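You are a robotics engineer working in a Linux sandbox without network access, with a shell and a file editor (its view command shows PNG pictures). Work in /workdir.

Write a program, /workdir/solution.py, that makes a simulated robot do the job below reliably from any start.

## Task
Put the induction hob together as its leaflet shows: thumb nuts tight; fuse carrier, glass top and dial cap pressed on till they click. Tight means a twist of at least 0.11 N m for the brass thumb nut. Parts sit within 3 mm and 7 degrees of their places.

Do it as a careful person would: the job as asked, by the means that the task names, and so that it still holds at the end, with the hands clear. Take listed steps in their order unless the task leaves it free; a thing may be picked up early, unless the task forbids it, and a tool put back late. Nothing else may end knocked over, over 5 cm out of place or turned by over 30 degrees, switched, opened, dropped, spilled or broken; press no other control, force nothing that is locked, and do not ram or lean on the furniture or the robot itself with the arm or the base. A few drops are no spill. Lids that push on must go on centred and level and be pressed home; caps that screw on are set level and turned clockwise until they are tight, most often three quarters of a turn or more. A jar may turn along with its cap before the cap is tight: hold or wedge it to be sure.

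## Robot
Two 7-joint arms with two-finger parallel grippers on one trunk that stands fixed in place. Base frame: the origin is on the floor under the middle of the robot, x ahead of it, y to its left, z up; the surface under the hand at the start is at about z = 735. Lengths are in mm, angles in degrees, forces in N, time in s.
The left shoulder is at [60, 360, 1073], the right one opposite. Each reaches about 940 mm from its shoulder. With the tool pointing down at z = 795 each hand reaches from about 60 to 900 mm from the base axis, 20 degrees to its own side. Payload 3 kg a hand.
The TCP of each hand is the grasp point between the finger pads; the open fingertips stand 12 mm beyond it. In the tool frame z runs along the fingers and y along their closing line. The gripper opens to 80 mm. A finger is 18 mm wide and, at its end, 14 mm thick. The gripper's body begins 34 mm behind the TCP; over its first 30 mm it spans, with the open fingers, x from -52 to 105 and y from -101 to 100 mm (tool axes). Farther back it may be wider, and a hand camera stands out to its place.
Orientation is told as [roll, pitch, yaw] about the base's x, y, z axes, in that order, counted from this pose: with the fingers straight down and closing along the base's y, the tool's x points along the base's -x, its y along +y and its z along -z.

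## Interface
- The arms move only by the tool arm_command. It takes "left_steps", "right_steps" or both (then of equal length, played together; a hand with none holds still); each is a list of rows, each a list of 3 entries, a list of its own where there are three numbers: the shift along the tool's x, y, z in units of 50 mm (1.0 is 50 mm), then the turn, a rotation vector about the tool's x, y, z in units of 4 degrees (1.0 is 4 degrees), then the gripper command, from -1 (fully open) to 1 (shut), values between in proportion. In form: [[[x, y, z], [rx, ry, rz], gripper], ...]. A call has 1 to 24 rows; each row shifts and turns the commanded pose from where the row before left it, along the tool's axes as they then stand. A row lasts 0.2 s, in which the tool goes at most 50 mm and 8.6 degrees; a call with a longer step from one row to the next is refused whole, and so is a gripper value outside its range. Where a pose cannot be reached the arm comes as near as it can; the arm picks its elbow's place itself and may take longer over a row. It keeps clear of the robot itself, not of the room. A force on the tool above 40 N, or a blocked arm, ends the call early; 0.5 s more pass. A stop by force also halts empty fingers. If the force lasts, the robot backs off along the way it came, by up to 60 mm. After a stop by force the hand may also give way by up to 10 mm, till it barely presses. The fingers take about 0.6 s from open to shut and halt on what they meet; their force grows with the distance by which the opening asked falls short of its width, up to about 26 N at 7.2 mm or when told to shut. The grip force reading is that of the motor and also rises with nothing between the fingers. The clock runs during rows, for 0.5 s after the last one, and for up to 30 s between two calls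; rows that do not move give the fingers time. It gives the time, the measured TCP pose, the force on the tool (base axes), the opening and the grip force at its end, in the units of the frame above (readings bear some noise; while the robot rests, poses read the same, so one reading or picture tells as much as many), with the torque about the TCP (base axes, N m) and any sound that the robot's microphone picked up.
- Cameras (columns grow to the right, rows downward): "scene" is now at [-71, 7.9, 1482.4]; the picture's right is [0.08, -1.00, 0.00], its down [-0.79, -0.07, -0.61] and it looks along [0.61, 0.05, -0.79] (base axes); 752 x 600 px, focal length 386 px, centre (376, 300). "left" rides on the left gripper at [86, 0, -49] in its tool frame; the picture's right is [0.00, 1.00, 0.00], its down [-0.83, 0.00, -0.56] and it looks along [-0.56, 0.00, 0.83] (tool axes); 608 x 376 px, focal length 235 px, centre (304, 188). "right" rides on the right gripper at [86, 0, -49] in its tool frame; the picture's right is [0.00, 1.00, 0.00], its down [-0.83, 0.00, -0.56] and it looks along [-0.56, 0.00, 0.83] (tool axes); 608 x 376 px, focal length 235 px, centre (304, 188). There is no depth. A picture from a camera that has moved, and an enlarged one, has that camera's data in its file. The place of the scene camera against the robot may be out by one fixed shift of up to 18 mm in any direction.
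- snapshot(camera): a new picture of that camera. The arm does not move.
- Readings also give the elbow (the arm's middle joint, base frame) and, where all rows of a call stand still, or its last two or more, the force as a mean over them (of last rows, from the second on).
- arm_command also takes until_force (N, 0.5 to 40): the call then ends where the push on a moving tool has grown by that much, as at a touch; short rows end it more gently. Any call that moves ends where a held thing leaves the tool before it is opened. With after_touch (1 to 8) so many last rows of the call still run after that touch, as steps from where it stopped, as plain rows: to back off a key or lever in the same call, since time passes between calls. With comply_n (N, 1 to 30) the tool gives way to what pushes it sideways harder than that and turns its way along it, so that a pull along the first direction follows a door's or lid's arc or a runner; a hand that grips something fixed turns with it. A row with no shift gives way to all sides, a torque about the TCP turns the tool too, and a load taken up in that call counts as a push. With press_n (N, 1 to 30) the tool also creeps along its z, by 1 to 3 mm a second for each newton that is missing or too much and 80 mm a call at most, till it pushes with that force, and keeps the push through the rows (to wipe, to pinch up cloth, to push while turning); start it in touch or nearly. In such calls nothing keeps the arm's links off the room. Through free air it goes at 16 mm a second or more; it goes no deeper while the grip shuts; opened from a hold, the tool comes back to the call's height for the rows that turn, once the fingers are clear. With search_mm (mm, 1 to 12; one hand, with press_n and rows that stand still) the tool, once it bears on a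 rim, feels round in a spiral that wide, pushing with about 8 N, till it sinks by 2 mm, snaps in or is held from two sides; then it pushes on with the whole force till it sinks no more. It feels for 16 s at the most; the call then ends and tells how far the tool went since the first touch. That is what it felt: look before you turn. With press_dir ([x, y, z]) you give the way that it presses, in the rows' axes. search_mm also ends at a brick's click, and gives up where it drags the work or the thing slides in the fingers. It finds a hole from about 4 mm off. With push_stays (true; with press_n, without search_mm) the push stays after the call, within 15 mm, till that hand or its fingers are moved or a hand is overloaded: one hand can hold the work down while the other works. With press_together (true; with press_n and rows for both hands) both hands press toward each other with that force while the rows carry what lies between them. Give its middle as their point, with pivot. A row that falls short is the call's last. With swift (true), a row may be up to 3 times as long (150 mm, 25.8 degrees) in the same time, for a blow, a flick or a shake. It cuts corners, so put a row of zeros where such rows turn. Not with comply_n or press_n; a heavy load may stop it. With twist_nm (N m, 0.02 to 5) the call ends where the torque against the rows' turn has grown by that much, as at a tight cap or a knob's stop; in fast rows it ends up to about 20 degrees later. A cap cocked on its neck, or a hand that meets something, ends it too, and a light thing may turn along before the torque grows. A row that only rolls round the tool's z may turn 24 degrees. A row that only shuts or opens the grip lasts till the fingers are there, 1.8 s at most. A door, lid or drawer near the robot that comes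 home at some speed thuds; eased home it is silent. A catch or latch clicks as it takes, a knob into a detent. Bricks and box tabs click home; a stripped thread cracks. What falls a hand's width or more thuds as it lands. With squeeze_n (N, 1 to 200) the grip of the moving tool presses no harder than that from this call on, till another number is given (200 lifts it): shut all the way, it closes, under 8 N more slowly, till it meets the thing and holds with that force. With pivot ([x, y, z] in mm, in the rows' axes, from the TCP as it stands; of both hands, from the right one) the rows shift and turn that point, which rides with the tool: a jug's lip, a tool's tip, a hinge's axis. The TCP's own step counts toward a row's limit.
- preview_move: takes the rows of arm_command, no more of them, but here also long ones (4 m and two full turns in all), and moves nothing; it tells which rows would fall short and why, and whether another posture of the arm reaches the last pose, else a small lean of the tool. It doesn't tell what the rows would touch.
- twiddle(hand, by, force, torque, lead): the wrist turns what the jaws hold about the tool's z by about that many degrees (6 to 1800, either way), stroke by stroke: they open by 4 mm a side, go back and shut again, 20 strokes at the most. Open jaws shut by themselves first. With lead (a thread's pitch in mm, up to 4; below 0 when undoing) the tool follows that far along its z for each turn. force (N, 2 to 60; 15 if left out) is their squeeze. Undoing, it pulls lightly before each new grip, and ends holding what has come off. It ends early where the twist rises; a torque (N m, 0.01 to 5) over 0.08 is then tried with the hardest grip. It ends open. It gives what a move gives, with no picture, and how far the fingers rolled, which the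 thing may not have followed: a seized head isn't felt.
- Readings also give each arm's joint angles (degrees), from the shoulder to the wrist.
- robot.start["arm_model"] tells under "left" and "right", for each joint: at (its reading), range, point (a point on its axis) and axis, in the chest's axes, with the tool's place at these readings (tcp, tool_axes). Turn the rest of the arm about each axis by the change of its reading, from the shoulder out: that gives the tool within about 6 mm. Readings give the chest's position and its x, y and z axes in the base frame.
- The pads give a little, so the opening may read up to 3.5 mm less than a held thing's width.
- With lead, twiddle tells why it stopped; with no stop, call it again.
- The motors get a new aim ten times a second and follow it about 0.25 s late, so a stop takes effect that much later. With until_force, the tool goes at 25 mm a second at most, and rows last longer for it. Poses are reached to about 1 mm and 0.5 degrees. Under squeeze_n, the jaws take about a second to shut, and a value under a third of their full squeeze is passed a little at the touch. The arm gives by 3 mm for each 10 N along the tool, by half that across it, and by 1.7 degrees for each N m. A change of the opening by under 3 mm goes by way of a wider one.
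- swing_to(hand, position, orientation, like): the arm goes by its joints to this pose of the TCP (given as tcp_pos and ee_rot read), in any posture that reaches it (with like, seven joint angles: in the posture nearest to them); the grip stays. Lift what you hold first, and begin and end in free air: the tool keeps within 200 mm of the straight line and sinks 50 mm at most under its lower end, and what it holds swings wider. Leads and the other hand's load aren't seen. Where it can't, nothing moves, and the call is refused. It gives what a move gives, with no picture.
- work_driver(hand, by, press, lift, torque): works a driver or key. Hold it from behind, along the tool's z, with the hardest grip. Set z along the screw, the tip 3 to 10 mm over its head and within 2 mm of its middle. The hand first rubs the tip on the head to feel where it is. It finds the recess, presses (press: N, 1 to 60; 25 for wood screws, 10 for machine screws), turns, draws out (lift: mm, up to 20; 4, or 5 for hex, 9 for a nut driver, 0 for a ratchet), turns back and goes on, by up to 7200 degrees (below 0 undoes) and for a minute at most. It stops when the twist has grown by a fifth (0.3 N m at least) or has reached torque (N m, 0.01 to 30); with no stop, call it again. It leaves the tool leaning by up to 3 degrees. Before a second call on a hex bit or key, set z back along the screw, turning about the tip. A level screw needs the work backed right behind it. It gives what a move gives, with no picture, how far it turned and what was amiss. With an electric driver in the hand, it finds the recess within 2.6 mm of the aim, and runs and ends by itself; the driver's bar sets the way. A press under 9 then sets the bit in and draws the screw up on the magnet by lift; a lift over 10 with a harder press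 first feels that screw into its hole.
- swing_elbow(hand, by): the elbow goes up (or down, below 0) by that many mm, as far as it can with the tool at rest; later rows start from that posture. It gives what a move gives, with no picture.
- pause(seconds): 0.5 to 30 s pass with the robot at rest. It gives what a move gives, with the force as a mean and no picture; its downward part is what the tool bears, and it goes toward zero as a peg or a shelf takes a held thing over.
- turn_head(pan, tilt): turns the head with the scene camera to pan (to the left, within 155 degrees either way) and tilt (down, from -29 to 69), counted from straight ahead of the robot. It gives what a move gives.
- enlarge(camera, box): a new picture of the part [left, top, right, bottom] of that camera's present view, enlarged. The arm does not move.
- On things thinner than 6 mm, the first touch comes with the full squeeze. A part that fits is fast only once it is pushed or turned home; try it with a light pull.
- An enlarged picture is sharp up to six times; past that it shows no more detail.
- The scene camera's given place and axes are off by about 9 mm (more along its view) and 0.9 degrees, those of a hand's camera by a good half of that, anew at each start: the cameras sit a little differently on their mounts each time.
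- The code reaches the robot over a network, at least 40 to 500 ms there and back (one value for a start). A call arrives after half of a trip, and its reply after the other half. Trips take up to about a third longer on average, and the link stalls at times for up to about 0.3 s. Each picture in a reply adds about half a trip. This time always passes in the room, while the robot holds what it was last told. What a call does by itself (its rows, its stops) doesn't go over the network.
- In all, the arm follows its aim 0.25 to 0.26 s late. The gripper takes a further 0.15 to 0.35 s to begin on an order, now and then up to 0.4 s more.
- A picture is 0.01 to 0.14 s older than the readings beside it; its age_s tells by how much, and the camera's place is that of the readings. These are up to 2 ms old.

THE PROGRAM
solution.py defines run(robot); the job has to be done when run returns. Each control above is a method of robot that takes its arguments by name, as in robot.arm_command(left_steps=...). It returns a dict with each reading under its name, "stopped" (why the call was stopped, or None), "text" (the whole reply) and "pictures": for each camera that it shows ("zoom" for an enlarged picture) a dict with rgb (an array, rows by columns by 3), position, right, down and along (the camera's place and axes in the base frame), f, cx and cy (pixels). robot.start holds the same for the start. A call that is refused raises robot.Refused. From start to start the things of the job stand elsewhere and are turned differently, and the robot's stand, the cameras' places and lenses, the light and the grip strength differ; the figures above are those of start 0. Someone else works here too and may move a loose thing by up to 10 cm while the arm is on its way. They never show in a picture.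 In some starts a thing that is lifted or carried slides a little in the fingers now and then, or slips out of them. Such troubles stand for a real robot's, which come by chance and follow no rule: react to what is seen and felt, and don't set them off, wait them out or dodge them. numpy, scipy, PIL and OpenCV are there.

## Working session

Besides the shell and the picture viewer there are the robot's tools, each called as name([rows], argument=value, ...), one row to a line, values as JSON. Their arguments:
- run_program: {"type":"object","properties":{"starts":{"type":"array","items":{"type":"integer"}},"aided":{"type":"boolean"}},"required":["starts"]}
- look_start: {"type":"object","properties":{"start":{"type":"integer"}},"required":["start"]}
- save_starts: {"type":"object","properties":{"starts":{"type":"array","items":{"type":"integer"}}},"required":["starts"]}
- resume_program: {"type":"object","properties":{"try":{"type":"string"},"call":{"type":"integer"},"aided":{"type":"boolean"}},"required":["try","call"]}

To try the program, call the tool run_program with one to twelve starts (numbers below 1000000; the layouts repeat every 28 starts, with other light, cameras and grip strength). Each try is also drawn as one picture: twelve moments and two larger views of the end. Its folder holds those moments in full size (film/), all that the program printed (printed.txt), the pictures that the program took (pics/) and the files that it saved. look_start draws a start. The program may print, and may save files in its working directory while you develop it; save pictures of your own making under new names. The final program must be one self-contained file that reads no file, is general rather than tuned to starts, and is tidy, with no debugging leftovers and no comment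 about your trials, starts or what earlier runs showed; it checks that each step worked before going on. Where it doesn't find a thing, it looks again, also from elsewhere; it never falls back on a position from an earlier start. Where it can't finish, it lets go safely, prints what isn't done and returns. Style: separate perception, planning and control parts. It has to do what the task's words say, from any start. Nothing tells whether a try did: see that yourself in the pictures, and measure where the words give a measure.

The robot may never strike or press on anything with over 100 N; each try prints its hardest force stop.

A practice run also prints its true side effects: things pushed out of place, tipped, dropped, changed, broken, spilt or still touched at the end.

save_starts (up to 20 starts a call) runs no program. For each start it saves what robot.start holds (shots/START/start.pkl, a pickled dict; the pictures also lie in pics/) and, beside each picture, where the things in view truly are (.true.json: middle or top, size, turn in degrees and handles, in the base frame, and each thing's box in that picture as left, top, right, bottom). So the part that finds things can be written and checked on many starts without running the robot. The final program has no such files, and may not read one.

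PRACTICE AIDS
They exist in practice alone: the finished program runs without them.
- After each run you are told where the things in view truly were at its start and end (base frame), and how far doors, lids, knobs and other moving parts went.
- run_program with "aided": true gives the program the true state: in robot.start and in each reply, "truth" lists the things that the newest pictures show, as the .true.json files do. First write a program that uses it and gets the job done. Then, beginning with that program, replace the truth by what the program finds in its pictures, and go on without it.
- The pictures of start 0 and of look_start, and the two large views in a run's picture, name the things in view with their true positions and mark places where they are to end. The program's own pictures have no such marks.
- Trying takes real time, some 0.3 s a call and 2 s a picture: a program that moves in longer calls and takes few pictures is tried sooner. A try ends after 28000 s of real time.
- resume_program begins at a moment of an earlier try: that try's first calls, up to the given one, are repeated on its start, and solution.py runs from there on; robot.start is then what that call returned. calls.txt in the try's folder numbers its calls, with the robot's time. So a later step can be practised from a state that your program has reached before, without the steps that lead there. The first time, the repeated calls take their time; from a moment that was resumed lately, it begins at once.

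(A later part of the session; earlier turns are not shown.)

```bash
cd /workdir; ls; wc -l src/*.py; cat dev/ed.py; cat build.sh; cat dry.sh
```

```text
__pycache__
bak
build.sh
dev
dry.sh
lg.sh
ov.sh
pics
res.sh
rr.sh
runs
shots
solution.py
src
start0
tmp
v.sh
   118 src/a_geometry.py
   177 src/b_shapes.py
   179 src/c_models.py
   150 src/c_parts.py
   242 src/d_vision.py
   382 src/e_find.py
   116 src/e_scene.py
   109 src/f_reach.py
   151 src/g_relief.py
   384 src/h_plan.py
   213 src/k_hand.py
   226 src/l_look.py
   340 src/m_handle.py
   148 src/n_pair.py
   234 src/z_job.py
  3169 total
import re
def sub(f,a,b,n=1):
    p='/workdir/src/'+f.replace('.py','')+'.py' if '/' not in f else '/workdir/'+f
    s=open(p).read(); assert s.count(a)>=1,(f,a); open(p,'w').write(s.replace(a,b) if n==0 else s.replace(a,b,n))
def put(f,name,new):
    """replace def/class `name` (with its decorators; 'Class.method' for methods) by new text"""
    import ast
    p='/workdir/src/'+f.replace('.py','')+'.py'; s=open(p).read(); body=ast.parse(s).body
    for part in name.split('.'):
        node=next(x for x in body if getattr(x,'name',None)==part); body=node.body
    a=min([node.lineno]+[d.lineno for d in node.decorator_list])-1; L=s.split('\n'); b=node.end_lineno
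    if not new:
        while b<len(L) and not L[b].strip(): b+=1
    open(p,'w').write('\n'.join(L[:a]+(new.strip('\n').split('\n') if new else [])+L[b:]))
#!/bin/sh
# usage: build.sh [extra files appended after the modules]
cd /workdir; cat src/*.py "$@" > solution.py; python3 -m py_compile solution.py && wc -l solution.py
#!/bin/sh
export MALLOC_TRIM_THRESHOLD_=500000000 MALLOC_MMAP_THRESHOLD_=500000000 OMP_NUM_THREADS=1
cd /workdir; echo "$@" | xargs -P2 -n1 python3 dev/dry.py | cut -c1-${W:-400}
```

```bash
cd /workdir; cat src/c_parts.py src/d_vision.py
```

```text
@dataclass(frozen=True)
class Handle:
    """Where a thing can be gripped: the middle, the heights of the fingertips and of its top, and its width."""
    x: float
    y: float
    tips: float
    top: float
    width: float
    closing: float = None  # bearing of the closing line; None where it is round
    short: float = 0.0  # how far above its seat the thing has to be let go


HANDLES = {
    "base": [Handle(*(np.array([45, -35]) + 46.7 * heading(a)[:2]), 8.2, 19, 2.6, a) for a in (142, 132, 152, 122, 162)],
    "guide": [Handle(0, 7, 10, 27, 4, 90), Handle(0, 7, 10, 27, 72, 0), Handle(0, 7, 16, 27, 4, 90),
              Handle(-29, 7, 10, 27, 4, 90), Handle(29, 7, 10, 27, 4, 90)],
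    "rotor": [Handle(0, 0, 9.3, 16, 30)],
    "bracket": [Handle(0, 0, 2, 12, 34, 90), Handle(0, 0, 5.2, 12, 34)],
    "main board": [Handle(-13, -13.75, 10.5, 23.2, 17.5, 90)],
    "fuse": [Handle(0, 0, 9, 19, 30, 0), Handle(0, 0, 9, 19, 12, 90), Handle(0, 0, 14.4, 19, 30, 0)],
    "sink": [Handle(0, 0, 22, 28, 34, 90, 3.0), Handle(0, 0, 12, 28, 56, 0), Handle(0, 0, 12, 28, 34, 90)],
    "grille": [Handle(0, 0, 8, 24, 3.8, 0), Handle(0, 0, 15, 24, 3.8, 0), Handle(0, -14, 8, 24, 3.8, 0), Handle(0, 14, 8, 24, 3.8, 0)],
    "inlet": [Handle(0, 0, 5, 20, 23, 90), Handle(0, -6, 5, 20, 33.2, 0), Handle(0, 0, 14.4, 20, 23, 90),
              Handle(0, -3.5, 14.4, 20, 33.2, 0)],
    "coil": [Handle(0, 0, 9.3, 17, 34)],
    "sensor": [Handle(0, 0, 10, 16.4, 22)],
    "nut": [Handle(0, 0, 2.5, 12, 18, None, 3.0)],
    "key board": [Handle(0, -8, 3.5, 13, 16, 0)],
    "display": [Handle(0, 0, 8, 18, 19.6, 0), Handle(0, 0, 14.4, 18, 37.6, 90, 3.5), Handle(0, 0, 14.4, 18, 19.6, 0)],
    "glass": [Handle(0, 0, 31, 31, 0)],
    "cap": [Handle(0, 0, 4, 16.2, 32.4)]}


@dataclass(frozen=True, eq=False)
class Seat:
    """A part's place on its parent."""
    kind: str
    parent: str
    pose: np.ndarray
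    entry: float  # the height above that place at which the two first meet
    fastening: str = None  # "click" or "thread"

    @property
    def lean(self):
        """How far the tool may lean while it puts the part on."""
        return 10 if self.kind == "coil" else {"thread": 0, "click": 19}.get(self.fastening, 28)

    def poses(self, parent_pose):
        """All the poses in which the part sits right."""
        period = SYMMETRY.get(self.kind, 360)
        angles = (0,) if period == 360 else (0, 180) if period == 180 else range(0, 360, 30)
        return [parent_pose @ self.pose @ flat_pose(0, 0, 0, angle) for angle in angles]

    def nearest(self, parent_pose, pose):
        """Of the poses in which the part sits right, the one nearest to the given pose."""
        place, period = parent_pose @ self.pose, SYMMETRY.get(self.kind, 360)
        yaw = yaw_of(inverse(place) @ pose)
        return place @ flat_pose(0, 0, 0, yaw if period < 90 else yaw - wrap(yaw, period))


LEAFLET = [Seat("guide", "base", pose_of((-68, 7.7, 7)), 9.5),
           Seat("rotor", "base", pose_of((45, -35, 8.5)), 13.5),
           Seat("bracket", "base", pose_of((45, -35, 25.5)), 8),
           Seat("main board", "base", pose_of((-50, 63, 12)), 7.3),
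           Seat("fuse", "main board", pose_of((-40, 22, 2)), 7, "click"),
           Seat("sink", "main board", pose_of((36, -12, -4)), 6),
           Seat("grille", "base", pose_of((-144.5, -55.2, 12)), 32),
           Seat("inlet", "base", pose_of((70, 100.1, 15.6)), 28.4),
           Seat("coil", "base", pose_of((*COIL_AT, 38)), 14),
           Seat("sensor", "coil", pose_of((0, 0, 8)), 9),
           *(Seat("nut", "base", pose_of((*stud, 42)), 10, "thread") for stud in STUDS),
           Seat("key board", "base", pose_of((121, 0, 44)), 8),
           Seat("display", "key board", pose_of((0, 30, -3.8)), 5.8),
           Seat("glass", "base", pose_of((0, 0, 37.3)), 16, "click"),
           Seat("cap", "glass", pose_of((121, -42, 31.1)), 10, "click")]
TIGHT = 0.11  # N m


def attitudes(kind):
    """The ways in which a part may stand; those on a row of pegs may also lean to either side."""
    axis, angle = {"sink": ("x", 20), "display": ("y", 31)}.get(kind, (None, 0))
    return [np.eye(3)] + ([turn(axis, angle)] if axis else [])


def attitude_of(up):
    """The least rotation that makes this direction of a thing point up."""
    axis = np.cross(up, UP)
    return from_rotvec((unit(axis) if axis.any() else heading(0)) * np.arctan2(np.linalg.norm(axis), up[2]))


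def twins(kind, up):
    """The directions of a part that look like this one when they point up."""
    return [up, up * (-1, -1, 1)] if kind in SYMMETRY else [up]


@functools.lru_cache(maxsize=None)
def balanced(kind):
    """The corners of a part, counted from the middle of its bulk."""
    shape = SHAPES[kind]
    grid = np.stack(np.meshgrid(*map(spaced, shape.low, shape.high, [1.5] * 3)), -1).reshape(-1, 3)
    return np.vstack([solid.corners for solid in shape.bulk]) - grid[shape.gap(grid) < 0.4].mean(0)


def steadiness(kind, up, way):
    """How far a part at rest may be leant that way, and still fall back."""
    heights = balanced(kind) @ unit(up)
    foot = balanced(kind)[heights < heights.min() + 0.3]
    return float(np.degrees(np.arctan2((foot @ way).max(), -heights.min())))


@functools.lru_cache(maxsize=None)
def tumbles(kind):
    """All attitudes in which a part can come to rest after a fall; round ones lie with their x axis level."""
    found = attitudes(kind)
    for plane in ConvexHull(balanced(kind)).equations:
        up = -plane[:3].round(3)
        if min(steadiness(kind, up, heading(angle) @ attitude_of(up)) for angle in range(0, 360, 15)) > 5:
            if SYMMETRY.get(kind, 360) < 90:
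                up = np.array([0, np.hypot(*up[:2]), up[2]])
            same = twins(kind, up) + (twins(kind, -up) if kind in ("nut", "grille") else [])
            if all(other[2] @ twin < 0.97 for other in found for twin in same):
                found.append(attitude_of(up))
    return found


def resting_ups(kind):
    """Each direction of a part that can point up while it lies at rest."""
    return sorted({tuple(twin.round(2)) for attitude in tumbles(kind) for twin in twins(kind, attitude[2])})


def nearest_up(kind, pose):
    return max(resting_ups(kind), key=lambda up: pose[2, :3] @ up)


def tipped(pose):
    return tilt_of(pose) > 40


def fallen(kind, pose):
    """Whether a thing would not come to stand upright if it were set on the table as it is."""
    return tipped(pose) and nearest_up(kind, pose)[2] < 0.75


def lookalikes(kind):
    """The changes of pose after which a part looks much the same."""
    if kind == "sink":
        return [pose_of((pitch, 0, 0)) for pitch in (-7.7, 7.7)]
    return [flat_pose(0, 0, 0, angle) for angle in {"inlet": [180], "guide": [180], "coil": range(60, 360, 60)}.get(kind, [])]

# ======================================================================================
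# Perception: pictures, and the fitting of shapes to their edges
# ======================================================================================

@dataclass(eq=False)
class Body:
    """A thing at a pose."""
    kind: str
    pose: np.ndarray
    shape: Shape = None
    borne: float = 1.0  # how well the last pictures bore that pose out

    def __post_init__(self):
        self.shape = self.shape or SHAPES[self.kind]

    @property
    def centre(self):
        return apply(self.pose, self.shape.centre)

    @property
    def cloud(self):
        return apply(self.pose, self.shape.cloud)

    def hides(self, points, eye):
        back = inverse(self.pose)
        way, start = eye - points, self.centre - points
        share = np.clip((start * way).sum(1) / (way * way).sum(1), 0, 1)
        near = np.linalg.norm(start - share[:, None] * way, axis=1) < self.shape.radius
        hidden = np.zeros(len(points), bool)
        if near.any():
            hidden[near] = self.shape.hides(apply(back, points[near]), apply(back, eye))
        return hidden


@dataclass(eq=False)
class Mount:
    """How a camera really sits, against the place that its pictures state, and the table's colour as it sees it."""
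    offset: np.ndarray = field(default_factory=lambda: np.eye(4))
    table: np.ndarray = None


class Picture:
    def __init__(self, data, mount, screens=()):
        """Screens are bodies that move with the camera and hide things from it: the fingers."""
        self.rgb = np.ascontiguousarray(data["rgb"])
        axes = Rotation.from_matrix(np.array([data["right"], data["down"], data["along"]]).T).as_matrix()
        self.stated = pose_of(data["position"], axes)
        self.focal, self.middle = data["f"], np.array([data["cx"], data["cy"]]) - 0.5
        self.mount, self.screens = mount, list(screens)
        self._slopes = None

    @property
    def pose(self):
        return self.stated @ self.mount.offset

    @property
    def eye(self):
        return self.pose[:3, 3]

    def project(self, points):
        local = apply(inverse(self.pose), points)
        return self.middle + self.focal * local[..., :2] / np.maximum(local[..., 2:], 1.0)

    def on_plane(self, pixels, z):
        flat = (np.asarray(pixels, float) - self.middle) / self.focal
        rays = np.concatenate([flat, np.ones_like(flat[..., :1])], -1) @ self.pose[:3, :3].T
        return self.eye + rays * ((z - self.eye[2]) / np.minimum(rays[..., 2:], -1e-3))

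    def holds(self, pixels, margin=2):
        size = np.array(self.rgb.shape[1::-1])
        return np.all((pixels > margin) & (pixels < size - 1 - margin), axis=-1)

    def shows(self, points, others=()):
        seen = self.holds(self.project(points))
        for body in itertools.chain(self.screens, others):
            seen[seen] = ~body.hides(points[seen], self.eye)
        return seen

    @property
    def slopes(self):
        """Colour gradients along columns and rows, with the shadows lifted."""
        if self._slopes is None:
            smooth = cv2.GaussianBlur(np.sqrt(self.rgb.astype(np.float32) + 12) * 16, (0, 0), 0.8)
            self._slopes = [cv2.Scharr(smooth, cv2.CV_32F, dx, 1 - dx, scale=1 / 32) for dx in (1, 0)]
        return self._slopes


def sample(image, pixels, fill=0):
    pixels = pixels.astype(np.float32)
    return cv2.remap(image, pixels[..., 0], pixels[..., 1], cv2.INTER_LINEAR, borderValue=fill)


class EdgeMatch:
    """The visible edge points of a body in one picture, each with the picture's edges across it."""

    def __init__(self, body, picture, others, reach):
        self.body, self.picture = body, picture
        local, tangent, weight, owner = body.shape.outline(apply(inverse(body.pose), picture.eye))
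        points = apply(body.pose, local)
        pixels = picture.project(points)
        along = picture.project(apply(body.pose, local + 0.1 * tangent)) - pixels
        self.whole = weight.sum()
        depth = apply(inverse(picture.pose), points)[:, 2]
        scale = np.maximum(depth, 1.0) / picture.focal
        slant = np.linalg.norm(along, axis=1) * scale / 0.1
        seen = picture.shows(points, [b for b in others if b is not body]) & (slant > 0.25)
        self.local, self.pixels, self.scale, self.owner = local[seen], pixels[seen], scale[seen], owner[seen]
        self.weight = weight[seen] * np.minimum(slant[seen], 1.0)
        self.tangent = unit(along[seen])
        self.normal = self.tangent[:, ::-1] * (1, -1)
        self.offsets, self.strength = self._find(reach) if seen.any() else (np.zeros((0, 1)), np.zeros((0, 1)))

    def _find(self, reach):
        span = int(np.ceil(reach / np.median(self.scale))) + 3
        steps = np.arange(-span, span + 1.0)
        grid = self.pixels[:, None] + steps[:, None] * self.normal[:, None]
        gx, gy = (sum(sample(image, grid + t * self.tangent[:, None]) for t in (-1.5, 0, 1.5)) / 3
                  for image in self.picture.slopes)
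        across, along = (np.sqrt(((gx * way[:, :1, None] + gy * way[:, 1:, None]) ** 2).mean(2))
                         for way in (self.normal, self.tangent))
        before, here, after = across[:, :-2], across[:, 1:-1], across[:, 2:]
        peak = (here >= before) & (here > after) & (here > 0.9) & (along[:, 1:-1] < 0.55 * here)
        fine = 0.5 * (before - after) / np.minimum(before - 2 * here + after, -1e-6)
        return steps[1:-1] + np.where(peak, fine, 0), np.where(peak, here / (here + 4.0), 0)

    def misses(self, reach):
        """For each point: how far the likeliest edge is off (mm), and how much that counts."""
        moved = ((self.picture.project(apply(self.body.pose, self.local)) - self.pixels) * self.normal).sum(1)
        miss = (self.offsets - moved[:, None]) * self.scale[:, None]
        width = np.maximum(0.6 * reach, 0.9 * self.scale)[:, None]
        liking = self.strength * np.exp(-0.5 * (miss / width) ** 2)
        rows, best = np.arange(len(miss)), liking.argmax(1)
        return miss[rows, best], liking[rows, best]

    def jacobians(self):
        """Change of the misses with a small shift and turn of the body, and of the camera."""
        camera = self.picture.pose
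        world = apply(self.body.pose, self.local)
        seen = apply(inverse(camera), world)
        by_seen = np.c_[self.normal, -(self.normal * seen[:, :2]).sum(1) / seen[:, 2]]
        by_world = by_seen @ camera[:3, :3].T
        return (np.c_[by_world, np.cross(world - self.body.pose[:3, 3], by_world)],
                -np.c_[by_seen, np.cross(seen, by_seen)])


@dataclass
class Belief:
    """What is known of a pose before the fit: its spread (mm, degrees) along and about given axes."""
    spread: tuple
    axes: np.ndarray = field(default_factory=lambda: np.eye(3))

    @property
    def root(self):
        spread = np.array(self.spread, float) * np.repeat([1, np.pi / 180], 3)
        return np.kron(np.eye(2), self.axes.T) / spread[:, None]


LYING = Belief((20, 20, 0.05, 0.03, 0.03, 20))
PROPPED = Belief((20, 20, 20, 20, 20, 20))
NUDGED = Belief((4, 4, 0.02, 0.01, 0.01, 3))
ROCKED = Belief((2, 2, 2, 1, 1, 1))
SEATED = Belief((0.7, 0.7, 0.02, 0.01, 0.01, 0.5))
FIXED = Belief((0.01,) * 6)
MOUNTED = Belief((5, 5, 8, 0.6, 0.6, 0.6))


@dataclass
class Support:
    """How much of a body's outline is in view, and the share of that which the pictures bear out."""
    seen: float
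    borne: float


def fit(beliefs, pictures, others=(), reaches=(2.0, 1.0, 0.5, 0.35), mounts=(), mounted=MOUNTED):
    """Moves the bodies (and the given camera mounts) till their edges lie on those of the pictures."""
    bodies = list(beliefs)
    slot = {item: slice(6 * k, 6 * k + 6) for k, item in enumerate([*bodies, *mounts])}
    first = {body: body.pose for body in bodies}
    others = [*bodies, *(b for b in others if b not in beliefs)]
    for reach in reaches:
        matches = [EdgeMatch(b, p, others, 1.5 * reach) for b in bodies for p in pictures]
        for _ in range(4):
            normal, pull = np.zeros((6 * len(slot),) * 2), np.zeros(6 * len(slot))
            for match in matches:
                miss, liking = match.misses(reach)
                rows = np.zeros((len(miss), len(pull)))
                rows[:, slot[match.body]], by_camera = match.jacobians()
                if match.picture.mount in slot:
                    rows[:, slot[match.picture.mount]] = by_camera
                weight = liking * match.weight / (0.3 ** 2 + match.scale ** 2)
                normal += rows.T @ (rows * weight[:, None])
                pull += rows.T @ (weight * miss)
            for item, at in slot.items():
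                now, then, root = ((item.pose, first[item], beliefs[item].root) if item in beliefs
                                   else (item.offset, np.eye(4), mounted.root))
                strayed = np.r_[now[:3, 3] - then[:3, 3], to_rotvec(now[:3, :3] @ then[:3, :3].T)]
                normal[at, at] += root.T @ root
                pull[at] -= root.T @ root @ strayed
                if item in beliefs and SYMMETRY.get(item.kind) == 0:
                    normal[at, at][3:, 3:] += 1e8 * np.outer(now[:3, 2], now[:3, 2])
            step = np.linalg.solve(normal, pull)
            for item, at in slot.items():
                shift, rotation = step[at][:3], from_rotvec(step[at][3:])
                if item in beliefs:
                    item.pose = pose_of(item.pose[:3, 3] + shift, rotation @ item.pose[:3, :3])
                else:
                    item.offset = item.offset @ pose_of(shift, rotation)
    return {body: support([m for m in matches if m.body is body]) for body in bodies}


def support(matches):
    borne = sum((m.weight * (m.misses(0.7)[1] > 0.14)).sum() for m in matches)
    seen = sum(m.weight.sum() for m in matches)
    return Support(seen / max(sum(m.whole for m in matches), 1e-6), borne / max(seen, 1e-6))


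def calibrate_on_fingers(picture):
    """A first estimate of a hand camera's mount, from where it sees the hand's own fingers."""
    fingers, picture.screens = picture.screens, []
    tried = []
    for start in itertools.product((-4, 4), (-4, 4), (-11, 0, 11)):
        picture.mount.offset = pose_of(start)
        result = fit({fingers[0]: FIXED}, [picture], reaches=(5, 2.5, 1), mounts=[picture.mount],
                     mounted=Belief((5, 5, 8, 0.02, 0.02, 0.1)))
        tried.append((result[fingers[0]].borne, picture.mount.offset))
    picture.mount.offset, picture.screens = max(tried, key=lambda item: item[0])[1], fingers


def calibrate_on_glass(glass, base, pictures, others, mounts):
    """Fits the mounts together with the glass and the base, beginning with the ring, which can't be mistaken.

    Their heights stay as stated unless the pictures clearly say otherwise.
    """
    ring, stated = Body("ring", glass.pose), [glass.pose[2, 3], base.pose[2, 3]]
    fit({ring: Belief((20, 20, 0.02, 0.01, 0.01, 0.01))}, pictures, [], (24, 12, 6, 3), mounts)
    glass.pose = ring.pose
    fit(dict.fromkeys((glass, base), Belief((20, 20, 3, 0.1, 0.1, 5))), pictures, others, (8, 4, 2, 0.8), mounts)
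    if abs(glass.pose[2, 3] - stated[0]) < 3:
        for body, z in zip((glass, base), stated):
            body.pose = flat_pose(*body.pose[:2, 3], z, yaw_of(body.pose))
        fit(dict.fromkeys((glass, base), Belief((5, 5, 0.005, 0.01, 0.01, 2))), pictures, others, (2, 1, 0.8), mounts)
```

```bash
cd /workdir; cat src/e_find.py src/e_scene.py
```

```text
# ======================================================================================
# Perception: finding the table and the things on it by colour and silhouette
# ======================================================================================

@dataclass(eq=False)
class Table:
    """The table top: a rectangle whose x axis points away from the robot."""
    pose: np.ndarray
    half: np.ndarray

    @property
    def z(self):
        return self.pose[2, 3]

    def outline(self, margin=0.0, far=None):
        x, y = self.half + margin
        back = x if far is None else self.half[0] + far
        return apply(self.pose, [(-x, -y, 0), (back, -y, 0), (back, y, 0), (-x, y, 0)])

    def inset(self, points):
        """How far each point lies inside the table's edge."""
        return (self.half - np.abs(apply(inverse(self.pose), points)[..., :2])).min(-1)

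    def grid(self, step, inset=0.0):
        xs, ys = (spaced(inset - half, half - inset, step) for half in self.half)
        return apply(self.pose, [(x, y, 0) for x in xs for y in ys])


# Mean and spread of each tone's log(red / green), log(blue / green) and log(green), less the table's.
TONES = {"table": ((0, 0, -0.15), (0.022, 0.035, 0.45)),
         "dark": ((0.09, 0.15, -1.35), (0.08, 0.10, 0.42)), "glass": ((0.13, 0.15, -0.8), (0.05, 0.07, 0.8)),
         "grey": ((0.09, 0.17, -0.38), (0.035, 0.05, 0.36)), "metal": ((0.14, 0.11, -0.15), (0.04, 0.05, 0.42)),
         "white": ((0.14, 0.10, 0.15), (0.04, 0.05, 0.25)), "print": ((0.15, 0.10, -0.1), (0.05, 0.07, 0.7)),
         "brass": ((0.27, -0.5, -0.25), (0.09, 0.26, 0.45)), "yellow": ((0.31, -0.55, -0.05), (0.06, 0.25, 0.3)),
         "copper": ((0.9, -0.4, -1.25), (0.28, 0.25, 0.5)), "red": ((0.72, 0.06, -0.8), (0.26, 0.09, 0.45)),
         "glint": ((0.13, -0.18, 0.5), (0.06, 0.13, 0.2)),
         "green": ((-0.85, -0.43, -0.15), (0.32, 0.15, 0.3)), "wood": ((0.38, -0.22, -0.15), (0.08, 0.12, 0.42))}
VIVID = ("copper", "yellow", "green")
LABELS = {tone: index for index, tone in enumerate([*TONES, "hole"])}


def colours(rgb):
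    red, green, blue = cv2.split(np.log(cv2.GaussianBlur(rgb, (0, 0), 0.6).astype(np.float32) + 10))
    return cv2.merge([red - green, blue - green, green])


def table_colour(picture, within=None):
    """The colour of the table: the greenest of the large, even areas (within the mask, if one is given)."""
    colour = colours(picture.rgb)
    rough = cv2.morphologyEx(colour, cv2.MORPH_GRADIENT, np.ones((5, 5)))
    even = (rough[..., 2] < 0.15) & (colour[..., 2] > 3.9) & (True if within is None else within)
    values = colour[even]
    if len(values) < 200:
        return None
    counts, *edges = np.histogram2d(values[:, 0], values[:, 1], 100, [(-0.5, 0.5)] * 2)
    counts = ndimage.gaussian_filter(counts, 1.2)
    peaks = np.argwhere((counts == ndimage.maximum_filter(counts, 7)) & (counts > 0.04 * counts.max()))
    hue = min(edges[0][peaks] + 0.005, key=lambda peak: peak[0] + 0.3 * peak[1])
    return np.median(values[np.abs(values[:, :2] - hue).max(1) < 0.03], axis=0)


def likeness(colour, tone):
    """From 0 to 1: how well each pixel, less the table's colour, suits the tone."""
    mean, spread = (np.float32(v) for v in TONES[tone])
    off = (colour - mean) / spread
    like = 1 / (1 + (np.einsum("ijk,ijk->ij", off, off) / 7) ** 2)
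    return np.maximum(like, likeness(colour, "glint")) if tone == "brass" else like


def find_table(pictures, z, within=None):
    """The least rectangle round what the pictures show of the table's colour."""
    points = []
    for picture in pictures:
        area = None if within is None else area_of(picture, within.outline(60))
        colour = table_colour(picture, area)
        if colour is None:
            continue
        mask = (likeness(colours(picture.rgb) - colour, "table") > 0.4) & (True if area is None else area)
        mask = cv2.morphologyEx(mask.astype(np.uint8), cv2.MORPH_OPEN, np.ones((5, 5)))
        _, labels, stats, _ = cv2.connectedComponentsWithStats(mask)
        pixels = np.argwhere((mask > 0) & (stats[labels, cv2.CC_STAT_AREA] > 700))[::3, ::-1]
        points.append(picture.on_plane(pixels, z)[:, :2])
    centre, size, angle = cv2.minAreaRect(np.vstack(points).astype(np.float32))
    quarter = max(range(4), key=lambda k: heading(angle + 90 * k)[:2] @ centre)
    return Table(flat_pose(*centre, z, angle + 90 * quarter), np.roll(size, quarter) / 2)


def area_of(picture, corners):
    """The pixels that show a flat polygon."""
    mask = np.zeros(picture.rgb.shape[:2], np.uint8)
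    rim = np.linspace(corners, np.roll(corners, 1, 0), 30).reshape(-1, 3)
    rim = rim[apply(inverse(picture.pose), rim)[:, 2] > 20]
    if len(rim):
        fill(mask, picture.project(rim).clip(-9e3, 9e3), 1)
    return mask > 0


def fill(image, pixels, value):
    cv2.fillConvexPoly(image, cv2.convexHull((pixels * 8 + 0.5).astype(np.int32)), value, shift=3)


def paint(image, picture, bodies, corner=(0, 0), shrink=1):
    """Draws the tones of the bodies into a picture of labels, the lowest solids first."""
    solids = []
    for body in bodies:
        points = apply(body.pose, body.shape.corners)
        pixels = picture.project(points) / shrink - corner
        facing = body.pose[:3, 2] @ unit(picture.eye - body.centre)
        for solid, part in zip(body.shape.solids, body.shape.parts):
            top = body.pose[2, 3] + np.sign(facing) * solid.pose[2, 3] + solid.half[2] + 0.1 * solid.flat
            solids.append((top if abs(facing) > 0.25 else points[part, 2].max(), pixels[part], solid.tone))
    for _, pixels, tone in sorted(solids, key=lambda solid: solid[0]):
        fill(image, pixels - 0.5 * unit(pixels - pixels.mean(0)), LABELS[tone])
    return image


class Evidence:
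    """What the colours of one picture say, given the table and the bodies that are already known."""

    def __init__(self, picture, table, known=()):
        self.picture = picture
        self.hidden = cv2.dilate(paint(np.zeros(picture.rgb.shape[:2], np.uint8), picture, picture.screens),
                                 np.ones((7, 7))) > 0
        self.on_table = area_of(picture, table.outline(-3)) & ~self.hidden
        bare = self.on_table & (paint(np.zeros(self.hidden.shape, np.uint8), picture, known) == 0)
        colour = table_colour(picture, bare)
        if colour is not None and (bare.mean() > 0.1 or picture.mount.table is None):
            picture.mount.table = colour
        self.colour = colours(picture.rgb) - (picture.mount.table if picture.mount.table is not None else (0, 0, 5))
        plain = cv2.morphologyEx(np.uint8((likeness(self.colour, "table") > 0.6) & self.on_table), cv2.MORPH_OPEN, np.ones((5, 5)))
        border = self.on_table & ~area_of(picture, table.outline(-25))
        if plain.any():
            fill(plain, np.argwhere(plain)[:, ::-1], 1)
        self.on_table &= ~border | (plain > 0)
        self.explain(known)

    def explain(self, known):
        labels = paint(np.zeros(self.hidden.shape, np.uint8), self.picture, known)
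        explained = np.where(self.on_table | (labels > 0), 0, 0.6).astype(np.float32)
        for tone, label in LABELS.items():
            near = cv2.dilate((labels == label).astype(np.uint8), np.ones((3, 3))) > 0
            if near.any():
                explained = np.maximum(explained, near * likeness(self.colour, tone if tone in TONES else "dark"))
        self.odd, self.layers = np.where(self.hidden, 0, 1 - explained), {}

    def layer(self, tone, shrink=1):
        """For each pixel: how much better a thing of this tone would explain it; for no tone, how odd it is."""
        if (tone, shrink) not in self.layers:
            if shrink > 1:
                layer = cv2.blur(self.layer(tone), (shrink, shrink))[::shrink, ::shrink].copy()
            elif tone is None:
                layer = self.odd
            else:
                like = likeness(self.colour, tone)
                layer = np.where(self.hidden, 0, like * self.odd - (1 - like) * (1 - 0.8 * self.odd))
            self.layers[tone, shrink] = layer
        return self.layers[tone, shrink]

    def size(self, shape, point):
        """About how many pixels a shape spans at a point."""
        depth = max(apply(inverse(self.picture.pose), point)[2], 20)
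        return np.sqrt(np.prod((shape.high - shape.low)[:2])) * self.picture.focal / depth

    def match(self, bodies, reach):
        """Slides each silhouette by up to a share of its radius: its best score, at most 1, and the body there."""
        shape, middle = bodies[0].shape, self.picture.project(bodies[0].centre)
        size = self.size(shape, bodies[0].centre)
        shrink = int(np.ceil(size / 30))
        reach = int(reach * shape.radius / np.sqrt(np.prod((shape.high - shape.low)[:2])) * size / shrink) + 1
        hulls = self.picture.project(np.vstack([apply(body.pose, shape.hull) for body in bodies]))
        side = fft.next_fast_len(int(2 * (min(np.abs(hulls - middle).max() / shrink, 80) + reach + 4)), real=True)
        corner = np.round(middle / shrink - side / 2)
        window = np.float32([[1, 0, -corner[0]], [0, 1, -corner[1]]])
        spectra = fft.rfft2([cv2.warpAffine(self.layer(tone, shrink), window, (side, side), flags=cv2.INTER_NEAREST)
                             for tone in [None, *shape.tones]])
        found = []
        for body in bodies:
            labels = paint(np.zeros((side, side), np.uint8), self.picture, [body], corner, shrink)
            inside = np.sign(labels)
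            ring = cv2.dilate(inside, np.ones((7, 7))) - cv2.dilate(inside, np.ones((3, 3)))
            weights = np.float32([ring * (-0.5 * inside.sum() / max(ring.sum(), 1)), *(labels == LABELS[t] for t in shape.tones)])
            scores = fft.irfft2((spectra * fft.rfft2(weights).conj()).sum(0), (side, side)) / max(inside.sum(), 1)
            _, score, _, at = cv2.minMaxLoc(np.roll(scores, (reach, reach), (0, 1))[:2 * reach + 1, :2 * reach + 1])
            moved = self.picture.on_plane(middle + shrink * np.subtract(at, reach), body.centre[2])
            found.append((score, Body(body.kind, shifted(body.pose, moved - self.picture.on_plane(middle, body.centre[2])))))
        return found

    def spots(self, shape, z):
        """Points at the height z near which the colours suit the shape, each with its promise."""
        size = self.size(shape, self.picture.on_plane(np.array(self.hidden.shape[::-1]) / 2, z))
        shrink = int(np.ceil(size / 16))
        tones = [tone for tone in shape.tones if tone in VIVID] or shape.tones
        suits = np.max([self.layer(tone, shrink) for tone in tones], axis=0).clip(0)
        suits = cv2.GaussianBlur(suits, (0, 0), size / shrink / 3) - 0.6 * cv2.GaussianBlur(suits, (0, 0), size / shrink)
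        suits *= cv2.dilate(np.uint8(self.on_table), np.ones((9, 9)))[::shrink, ::shrink]
        peaks = np.argwhere((suits > 0.1) & (suits == cv2.dilate(suits, np.ones((11, 11)))))
        return [(suits[row, column], self.picture.on_plane((shrink * column, shrink * row), z)) for row, column in peaks]

    def clarity(self, points, known):
        """How well the picture shows the points: unhidden, large, and from above."""
        way = self.picture.eye - points.mean(0)
        sharp = min(3.0, self.picture.focal / np.linalg.norm(way))
        return self.picture.shows(points, known).mean() ** 2 * unit(way)[2] ** 2 * sharp ** 0.5


def resting(kind, attitude, spot, yaw):
    """The pose of a thing that lies in the given attitude with its middle over the spot."""
    shape, rotation = SHAPES[kind], turn("z", yaw) @ attitude
    middle = rotation @ shape.centre
    return pose_of(spot - np.array([middle[0], middle[1], (shape.hull @ rotation[2]).min()]), rotation)


def guesses(kind, evidences, known, floor, attitudes):
    """Scored bodies whose silhouettes suit the pictures; floor gives the height on which a thing lies at a point."""
    shape, spots, found = SHAPES[kind], [], []
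    for evidence in evidences:
        for promise, spot in evidence.spots(shape, floor(None) + shape.centre[2]):
            spot = evidence.picture.on_plane(evidence.picture.project(spot), floor(spot) + shape.centre[2])
            round_it = spot + [0.7 * shape.radius * heading(angle) + shape.centre[2] * UP for angle in range(0, 360, 45)]
            spots.append((promise * evidence.clarity(round_it, known), evidence, spot - shape.centre[2] * UP))
    taken = []
    for promise, evidence, spot in sorted(spots, key=lambda item: -item[0]):
        repeats = sum(np.linalg.norm(spot - other) < shape.radius for other in taken)
        if repeats > 1 or len(taken) > 1200 / max(shape.radius, 70) or promise < 0.02:
            continue
        taken.append(spot)
        tried = evidence.match([Body(kind, resting(kind, attitude, spot, yaw))
                                for attitude in attitudes for yaw in yaws(kind, attitude)], 0.9)
        best = max(score for score, _ in tried)
        found += [item for item in tried if item[0] > max(0.12, best - 0.1)]
    return found


def yaws(kind, attitude):
    period = SYMMETRY.get(kind, 360) if abs(attitude[2, 2]) > 0.99 else 360
    shape = SHAPES[kind]
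    slender = np.divide(*np.sort((shape.high - shape.low)[:2]))
    return spaced(0, period, np.clip(min(600 / shape.radius, 36 * slender), 5.5, 20))


def distinct(scored, most):
    """The best of the scored bodies, without near repeats."""
    kept = []
    for _, body in sorted(scored, key=lambda item: -item[0]):
        if len(kept) < most and not any(alike(body, other, 0.4 * body.shape.radius, 25) for other in kept):
            kept.append(body)
    return kept


def alike(one, other, near, turned):
    if np.linalg.norm(one.centre - other.centre) > near or one.pose[:3, 2] @ other.pose[:3, 2] < 0.97:
        return False
    period = SYMMETRY.get(one.kind, 360)
    return period == 0 or abs(wrap(yaw_of(inverse(one.pose) @ other.pose), period)) < turned


def merit(body, evidences, known, belief=LYING):
    """Fits a guessed body to the pictures that show it best, and rates it from 0 to 1."""
    points = body.cloud[::len(body.shape.cloud) // 40]
    ranked = sorted(((evidence.clarity(points, known), k) for k, evidence in enumerate(evidences)), reverse=True)
    chosen = [evidences[k] for value, k in ranked[:2] if value >= 0.5 * ranked[0][0]]
    span = np.clip(body.shape.radius / 10, 3, 16)
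    borne = fit({body: belief}, [e.picture for e in chosen], known, np.geomspace(span, 1, 3 + int(span / 6)))[body].borne
    return max(0.0, np.mean([evidence.match([body], 0)[0][0] for evidence in chosen])) ** 0.5 * borne


def overlap(one, other):
    """The share of one body that lies in the other."""
    if np.linalg.norm(one.centre - other.centre) > one.shape.radius + other.shape.radius:
        return 0.0
    return float((other.shape.gap(apply(inverse(other.pose) @ one.pose, one.shape.skin[::3])) < 1.0).mean())


def recognise(wanted, evidences, known, floor, attitudes=attitudes, least=0.3):
    """Finds as many of the wanted kinds as the pictures show, the surest first: {body: merit}."""
    for evidence in evidences:
        evidence.explain(known)
    rated = []
    for kind, over in itertools.product(sorted(set(wanted)), (False, True)):
        ways = [attitude for attitude in attitudes(kind) if tipped(attitude) == over]
        scored = guesses(kind, evidences, known, floor, ways) if ways else []
        rated += [((0.87 if over else 1) * merit(body, evidences, known), body)
                  for body in distinct(scored, 3 + 2 * wanted.count(kind))]
        for evidence in evidences:
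            evidence.layers.clear()
    found = {}
    for rating, body in sorted(rated, key=lambda item: -item[0] * item[1].shape.radius ** 0.15):
        free = all(max(overlap(body, other), overlap(other, body)) < 0.2 for other in found)
        if rating > least and free and [b.kind for b in found].count(body.kind) < wanted.count(body.kind):
            found[body] = rating
    return found


def crossing(evidences, points):
    """Where the lines of sight to a point in each of two pictures come nearest, and by how much they miss each other."""
    eyes = np.array([evidence.picture.eye for evidence in evidences])
    ways = np.array(points) - eyes
    ends = eyes + np.linalg.lstsq(ways.T * (1, -1), eyes[1] - eyes[0], rcond=None)[0][:, None] * ways
    return ends.mean(0), np.linalg.norm(ends[0] - ends[1])


def all_attitudes(kind):
    """Rotations spread evenly over all that a thing can have."""
    heights = np.linspace(1, -1, 70)
    ups = [np.sqrt(1 - z * z) * heading(137.5 * k) + z * UP for k, z in enumerate(heights)]
    return [attitude_of(up).T @ turn("z", yaw) for up in ups for yaw in spaced(0, SYMMETRY.get(kind, 360), 20)]


def recognise_propped(kind, evidences, known, floor):
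    """Finds a part that has fallen on others, at any height and in any attitude, in several pictures: {body: merit}."""
    shape, table, places = SHAPES[kind], floor(None), []
    for evidence in evidences:
        evidence.explain(known)
    bodies = distinct(guesses(kind, evidences, known, floor, attitudes(kind)), 4)
    spots = {evidence: evidence.spots(shape, table + 60) for evidence in evidences}
    for pair in itertools.combinations(evidences, 2):
        for (a, one), (b, other) in itertools.product(*map(spots.get, pair)):
            middle, miss = crossing(pair, (one, other))
            if miss < 3 + 0.3 * shape.radius and -20 < middle[2] - table < 170:
                places.append((min(a, b), middle, pair))
    for _ in range(3):
        if places:
            _, middle, pair = max(places, key=lambda place: place[0])
            places = [place for place in places if np.linalg.norm(place[1] - middle) > shape.radius]
            turned = [Body(kind, pose_of(middle - rotation @ shape.centre, rotation)) for rotation in all_attitudes(kind)]
            scored = [(a + b, Body(kind, shifted(one.pose, crossing(pair, (one.centre, other.centre))[0] - one.centre)))
                      for (a, one), (b, other) in zip(*(evidence.match(turned, 0.4) for evidence in pair))]
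            bodies += distinct(scored, 12)

    def rating(body):
        value = merit(body, evidences, known, PROPPED) * (0.9 if tipped(body.pose) else 1)
        in_view = max(evidence.picture.shows(body.cloud, known).mean() for evidence in evidences)
        return value * min(1.0, in_view / 0.6) * (body.cloud[:, 2].min() > table - 6)

    best = max(bodies, key=rating, default=None)
    variants = [Body(kind, best.pose @ change) for change in [np.eye(4), *lookalikes(kind)]] if best else []
    return {body: rating(body) for body in variants}


def find_leaflet(evidences, table):
    """Places the leaflet so that all views see print on it, and some view sees past its rim."""
    sheet, foot = (solid.pose for solid in SHAPES["leaflet"].solids)

    def probes(out):
        rim = [apply(sheet, [(x, 0, -149 - out) for x in spaced(-210, 210, 50)])]
        for side in (210 + out, -210 - out):
            rim += [apply(sheet, [(side, 0, z) for z in (-130, -90, -40, 30)]), apply(foot, [(side, y, 0) for y in (-60, 0, 60)])]
        return np.maximum(np.vstack(rim), (-np.inf, -np.inf, 0))

    def solidity(points):
        value = np.full(points.shape[:-1], 2.0, np.float32)
        for evidence in evidences:
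            layer = np.where(evidence.hidden, 2, evidence.layer("print"))
            value = np.minimum(value, sample(layer, evidence.picture.project(points), 2))
        return np.where(value > 1, 0, value)

    spots, angles = table.grid(24, 80), np.arange(0, 360, 7.5)
    for margin in (22, 10, 5):
        scores = [solidity(spots[:, None] + probes(-margin) @ turn("z", yaw).T).mean(1)
                  - 0.5 * solidity(spots[:, None] + probes(margin) @ turn("z", yaw).T).mean(1) for yaw in angles]
        row, column = np.unravel_index(np.argmax(scores), np.shape(scores))
        spot, yaw, steps = spots[column], angles[row], np.linspace(-1.2, 1.2, 9) * margin
        spots, angles = spot + [(x, y, 0) for x in steps for y in steps], yaw + steps / 3
    return Body("leaflet", flat_pose(*spot, yaw)) if np.max(scores) > 0.5 else None


def odd_spots(evidences, table, known, step=3):
    """Places over the table where every view shows something that the known bodies do not explain."""
    xs, ys = (np.arange(8 - half, half - 8, step) for half in table.half)
    points = apply(table.pose, np.stack(np.meshgrid(ys, (5.0, 12.0, 20.0), xs), -1)[..., [2, 0, 1]])
    least = np.full(points.shape[:3], 2.0, np.float32)
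    for evidence in evidences:
        evidence.explain(known)
        covered = evidence.hidden | (paint(np.zeros(evidence.hidden.shape, np.uint8), evidence.picture, known) > 0)
        layer = np.where(covered, 2, evidence.layer(None))
        least = np.minimum(least, [sample(layer, pixels, 2) for pixels in evidence.picture.project(points)])
    mask = cv2.morphologyEx(np.uint8(((least > 0.7) & (least <= 1)).any(0)), cv2.MORPH_OPEN, np.ones((2, 2)))
    _, labels, stats, _ = cv2.connectedComponentsWithStats(mask)
    areas = stats[1:, cv2.CC_STAT_AREA] * step ** 2
    return [points[0][labels == k + 1].mean(0) for k in np.argsort(-areas) if areas[k] > 130]


def base_on_glass(base, glass):
    """How the base comes to rest: where two of its feet are past the glass's end, it sinks till its bottom bears."""
    feet, tall = 125.0, 3.0
    middle = apply(inverse(base), glass[:3, 3])[0]
    span, hinge = feet + SHAPES["glass"].high[0] - abs(middle), pose_of((np.sign(middle) * feet, 0, 0))
    tilt = np.degrees(tall / span) * (span < 2 * feet - 8)
    return base @ hinge @ pose_of(rotation=turn("y", -np.sign(middle) * tilt)) @ inverse(hinge)


class Scene:
    """What is known of the table and the things on it."""

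    def __init__(self, table):
        self.table, self.bodies = table, []
        self.parents = {}  # for each part that has been put on: the thing that it rides on

    def first(self, kind):
        return next((body for body in self.bodies if body.kind == kind), None)

    def loose(self, *kinds):
        """The parts that have not been put on yet; of all kinds if none is given."""
        kinds = kinds or [seat.kind for seat in LEAFLET if seat.kind != "glass"]
        return [body for body in self.bodies if body.kind in kinds and body not in self.parents]

    def missing(self):
        """The kinds of the parts that have not been found."""
        kinds = ["base"] + [seat.kind for seat in LEAFLET]
        for body in self.bodies:
            if body.kind in kinds:
                kinds.remove(body.kind)
        return kinds

    def family(self, body):
        """A body and all that rides on it."""
        children = [child for child, parent in self.parents.items() if parent is body]
        return [body] + [member for child in children for member in self.family(child)]

    def without(self, *bodies):
        gone = [member for body in bodies for member in self.family(body)]
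        return [body for body in self.bodies if body not in gone]

    def move(self, body, pose):
        change = pose @ inverse(body.pose)
        for member in self.family(body):
            member.pose = squared(change @ member.pose)

    def floor(self, point, body=None):
        """The height at which a thing, or the given one, would stand at this point; pegs sink into the rack."""
        decks = {"rack": 3, "glass": 31, "base": 7, "main board": 2, "coil": 8, "key board": 2}
        heights, rest = [self.table.z], self.first("rest")
        if body and body.kind == "glass":
            return self.table.z + rest.shape.high[2] * (point is None or np.linalg.norm((point - rest.centre)[:2]) < 125)
        for other in self.without(body) if point is not None else ():
            deck = other.shape.bulk[0]
            if other.kind in decks and deck.gap(np.array([*apply(inverse(other.pose), point)[:2], deck.pose[2, 3]])) < 0:
                heights.append(other.pose[2, 3] + decks[other.kind])
        return max(heights)

    def ground(self, body):
        """Sets a thing that is seen about level on the table, the rest or the glass exactly there; whether it is."""
        floor = self.floor(body.centre, body)
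        level = tilt_of(body.pose) < (0.6 if body.kind == "glass" else 4) and abs(body.pose[2, 3] - floor) < 3.5
        if not level or (floor > self.table.z and body.kind not in ("base", "glass")):
            return False
        pose = flat_pose(*body.pose[:2, 3], floor, yaw_of(body.pose))
        self.move(body, base_on_glass(pose, self.first("glass").pose) if body.kind == "base" and floor > self.table.z else pose)
        return True

    def whole(self, body):
        """One shape for a body and all that rides on it."""
        return Shape([replace(solid, pose=inverse(body.pose) @ member.pose @ solid.pose)
                      for member in self.family(body) for solid in member.shape.solids], body.shape.step)

    def settle(self, body, floor):
        """Lets a thing that has been released fall into the nearest attitude in which it can rest."""
        up = unit(nearest_up(body.kind, body.pose)) if tipped(body.pose) else UP
        attitude = attitude_of(body.pose[:3, :3] @ up) @ body.pose[:3, :3]
        self.move(body, resting(body.kind, attitude, np.array([*body.centre[:2], floor]), 0))

    def variants(self, body):
        """The other poses in which a thing at rest would look much the same."""
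        poses = [body.pose @ change for change in lookalikes(body.kind)]
        if len(attitudes(body.kind)) > 1 and not tipped(body.pose):
            spot = np.array([*body.centre[:2], self.floor(body.centre, body)])
            poses += [resting(body.kind, attitude, spot, yaw_of(body.pose) + half) for attitude in attitudes(body.kind)
                      for half in ((0, 180) if attitude[2, 2] < 1 else (0,))]
        return poses

    def explains(self, point):
        """Whether a known thing is at this point; things may stand in the rack, though."""
        return any(body.shape.gap(apply(inverse(body.pose), point)) < 5 for body in self.bodies if body.kind != "rack")

    def belief(self, body, shift=20.0, turned=20.0):
        """How far a thing at rest may be from where it is thought to be."""
        tippy = len(attitudes(body.kind)) > 1 or tilt_of(body.pose) > 1
        height = 3.0 if tippy or body.pose[2, 3] > self.table.z + 1 else 0.3
        return Belief((shift, shift, height, *[4.0 if tippy else 0.1] * 2, turned))

    def trial(self, body, pose, pictures, belief, reaches=(3, 1.5, 0.7, 0.4)):
        """Fits a body, starting from a pose: the share of its edges that are borne out, and the pose found."""
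        trial = Body(body.kind, pose)
        result = fit({trial: belief}, pictures, [other for other in self.bodies if other is not body], reaches)[trial]
        return result.borne if result.seen > 0.04 else 0.0, trial.pose

    def refit(self, body, pictures, belief, reaches=(3, 1.5, 0.7, 0.4), least=0.42, starts=()):
        """Fits a body anew, also from other starts; it and its riders take the best pose if that is borne out."""
        borne, pose = self.trial(body, body.pose, pictures, belief, reaches)
        for start in starts:
            other = self.trial(body, start, pictures, belief, reaches)
            borne, pose = other if other[0] > borne + 0.02 else (borne, pose)
        if borne > least:
            self.move(body, pose)
            body.borne = borne
        return borne > least
```

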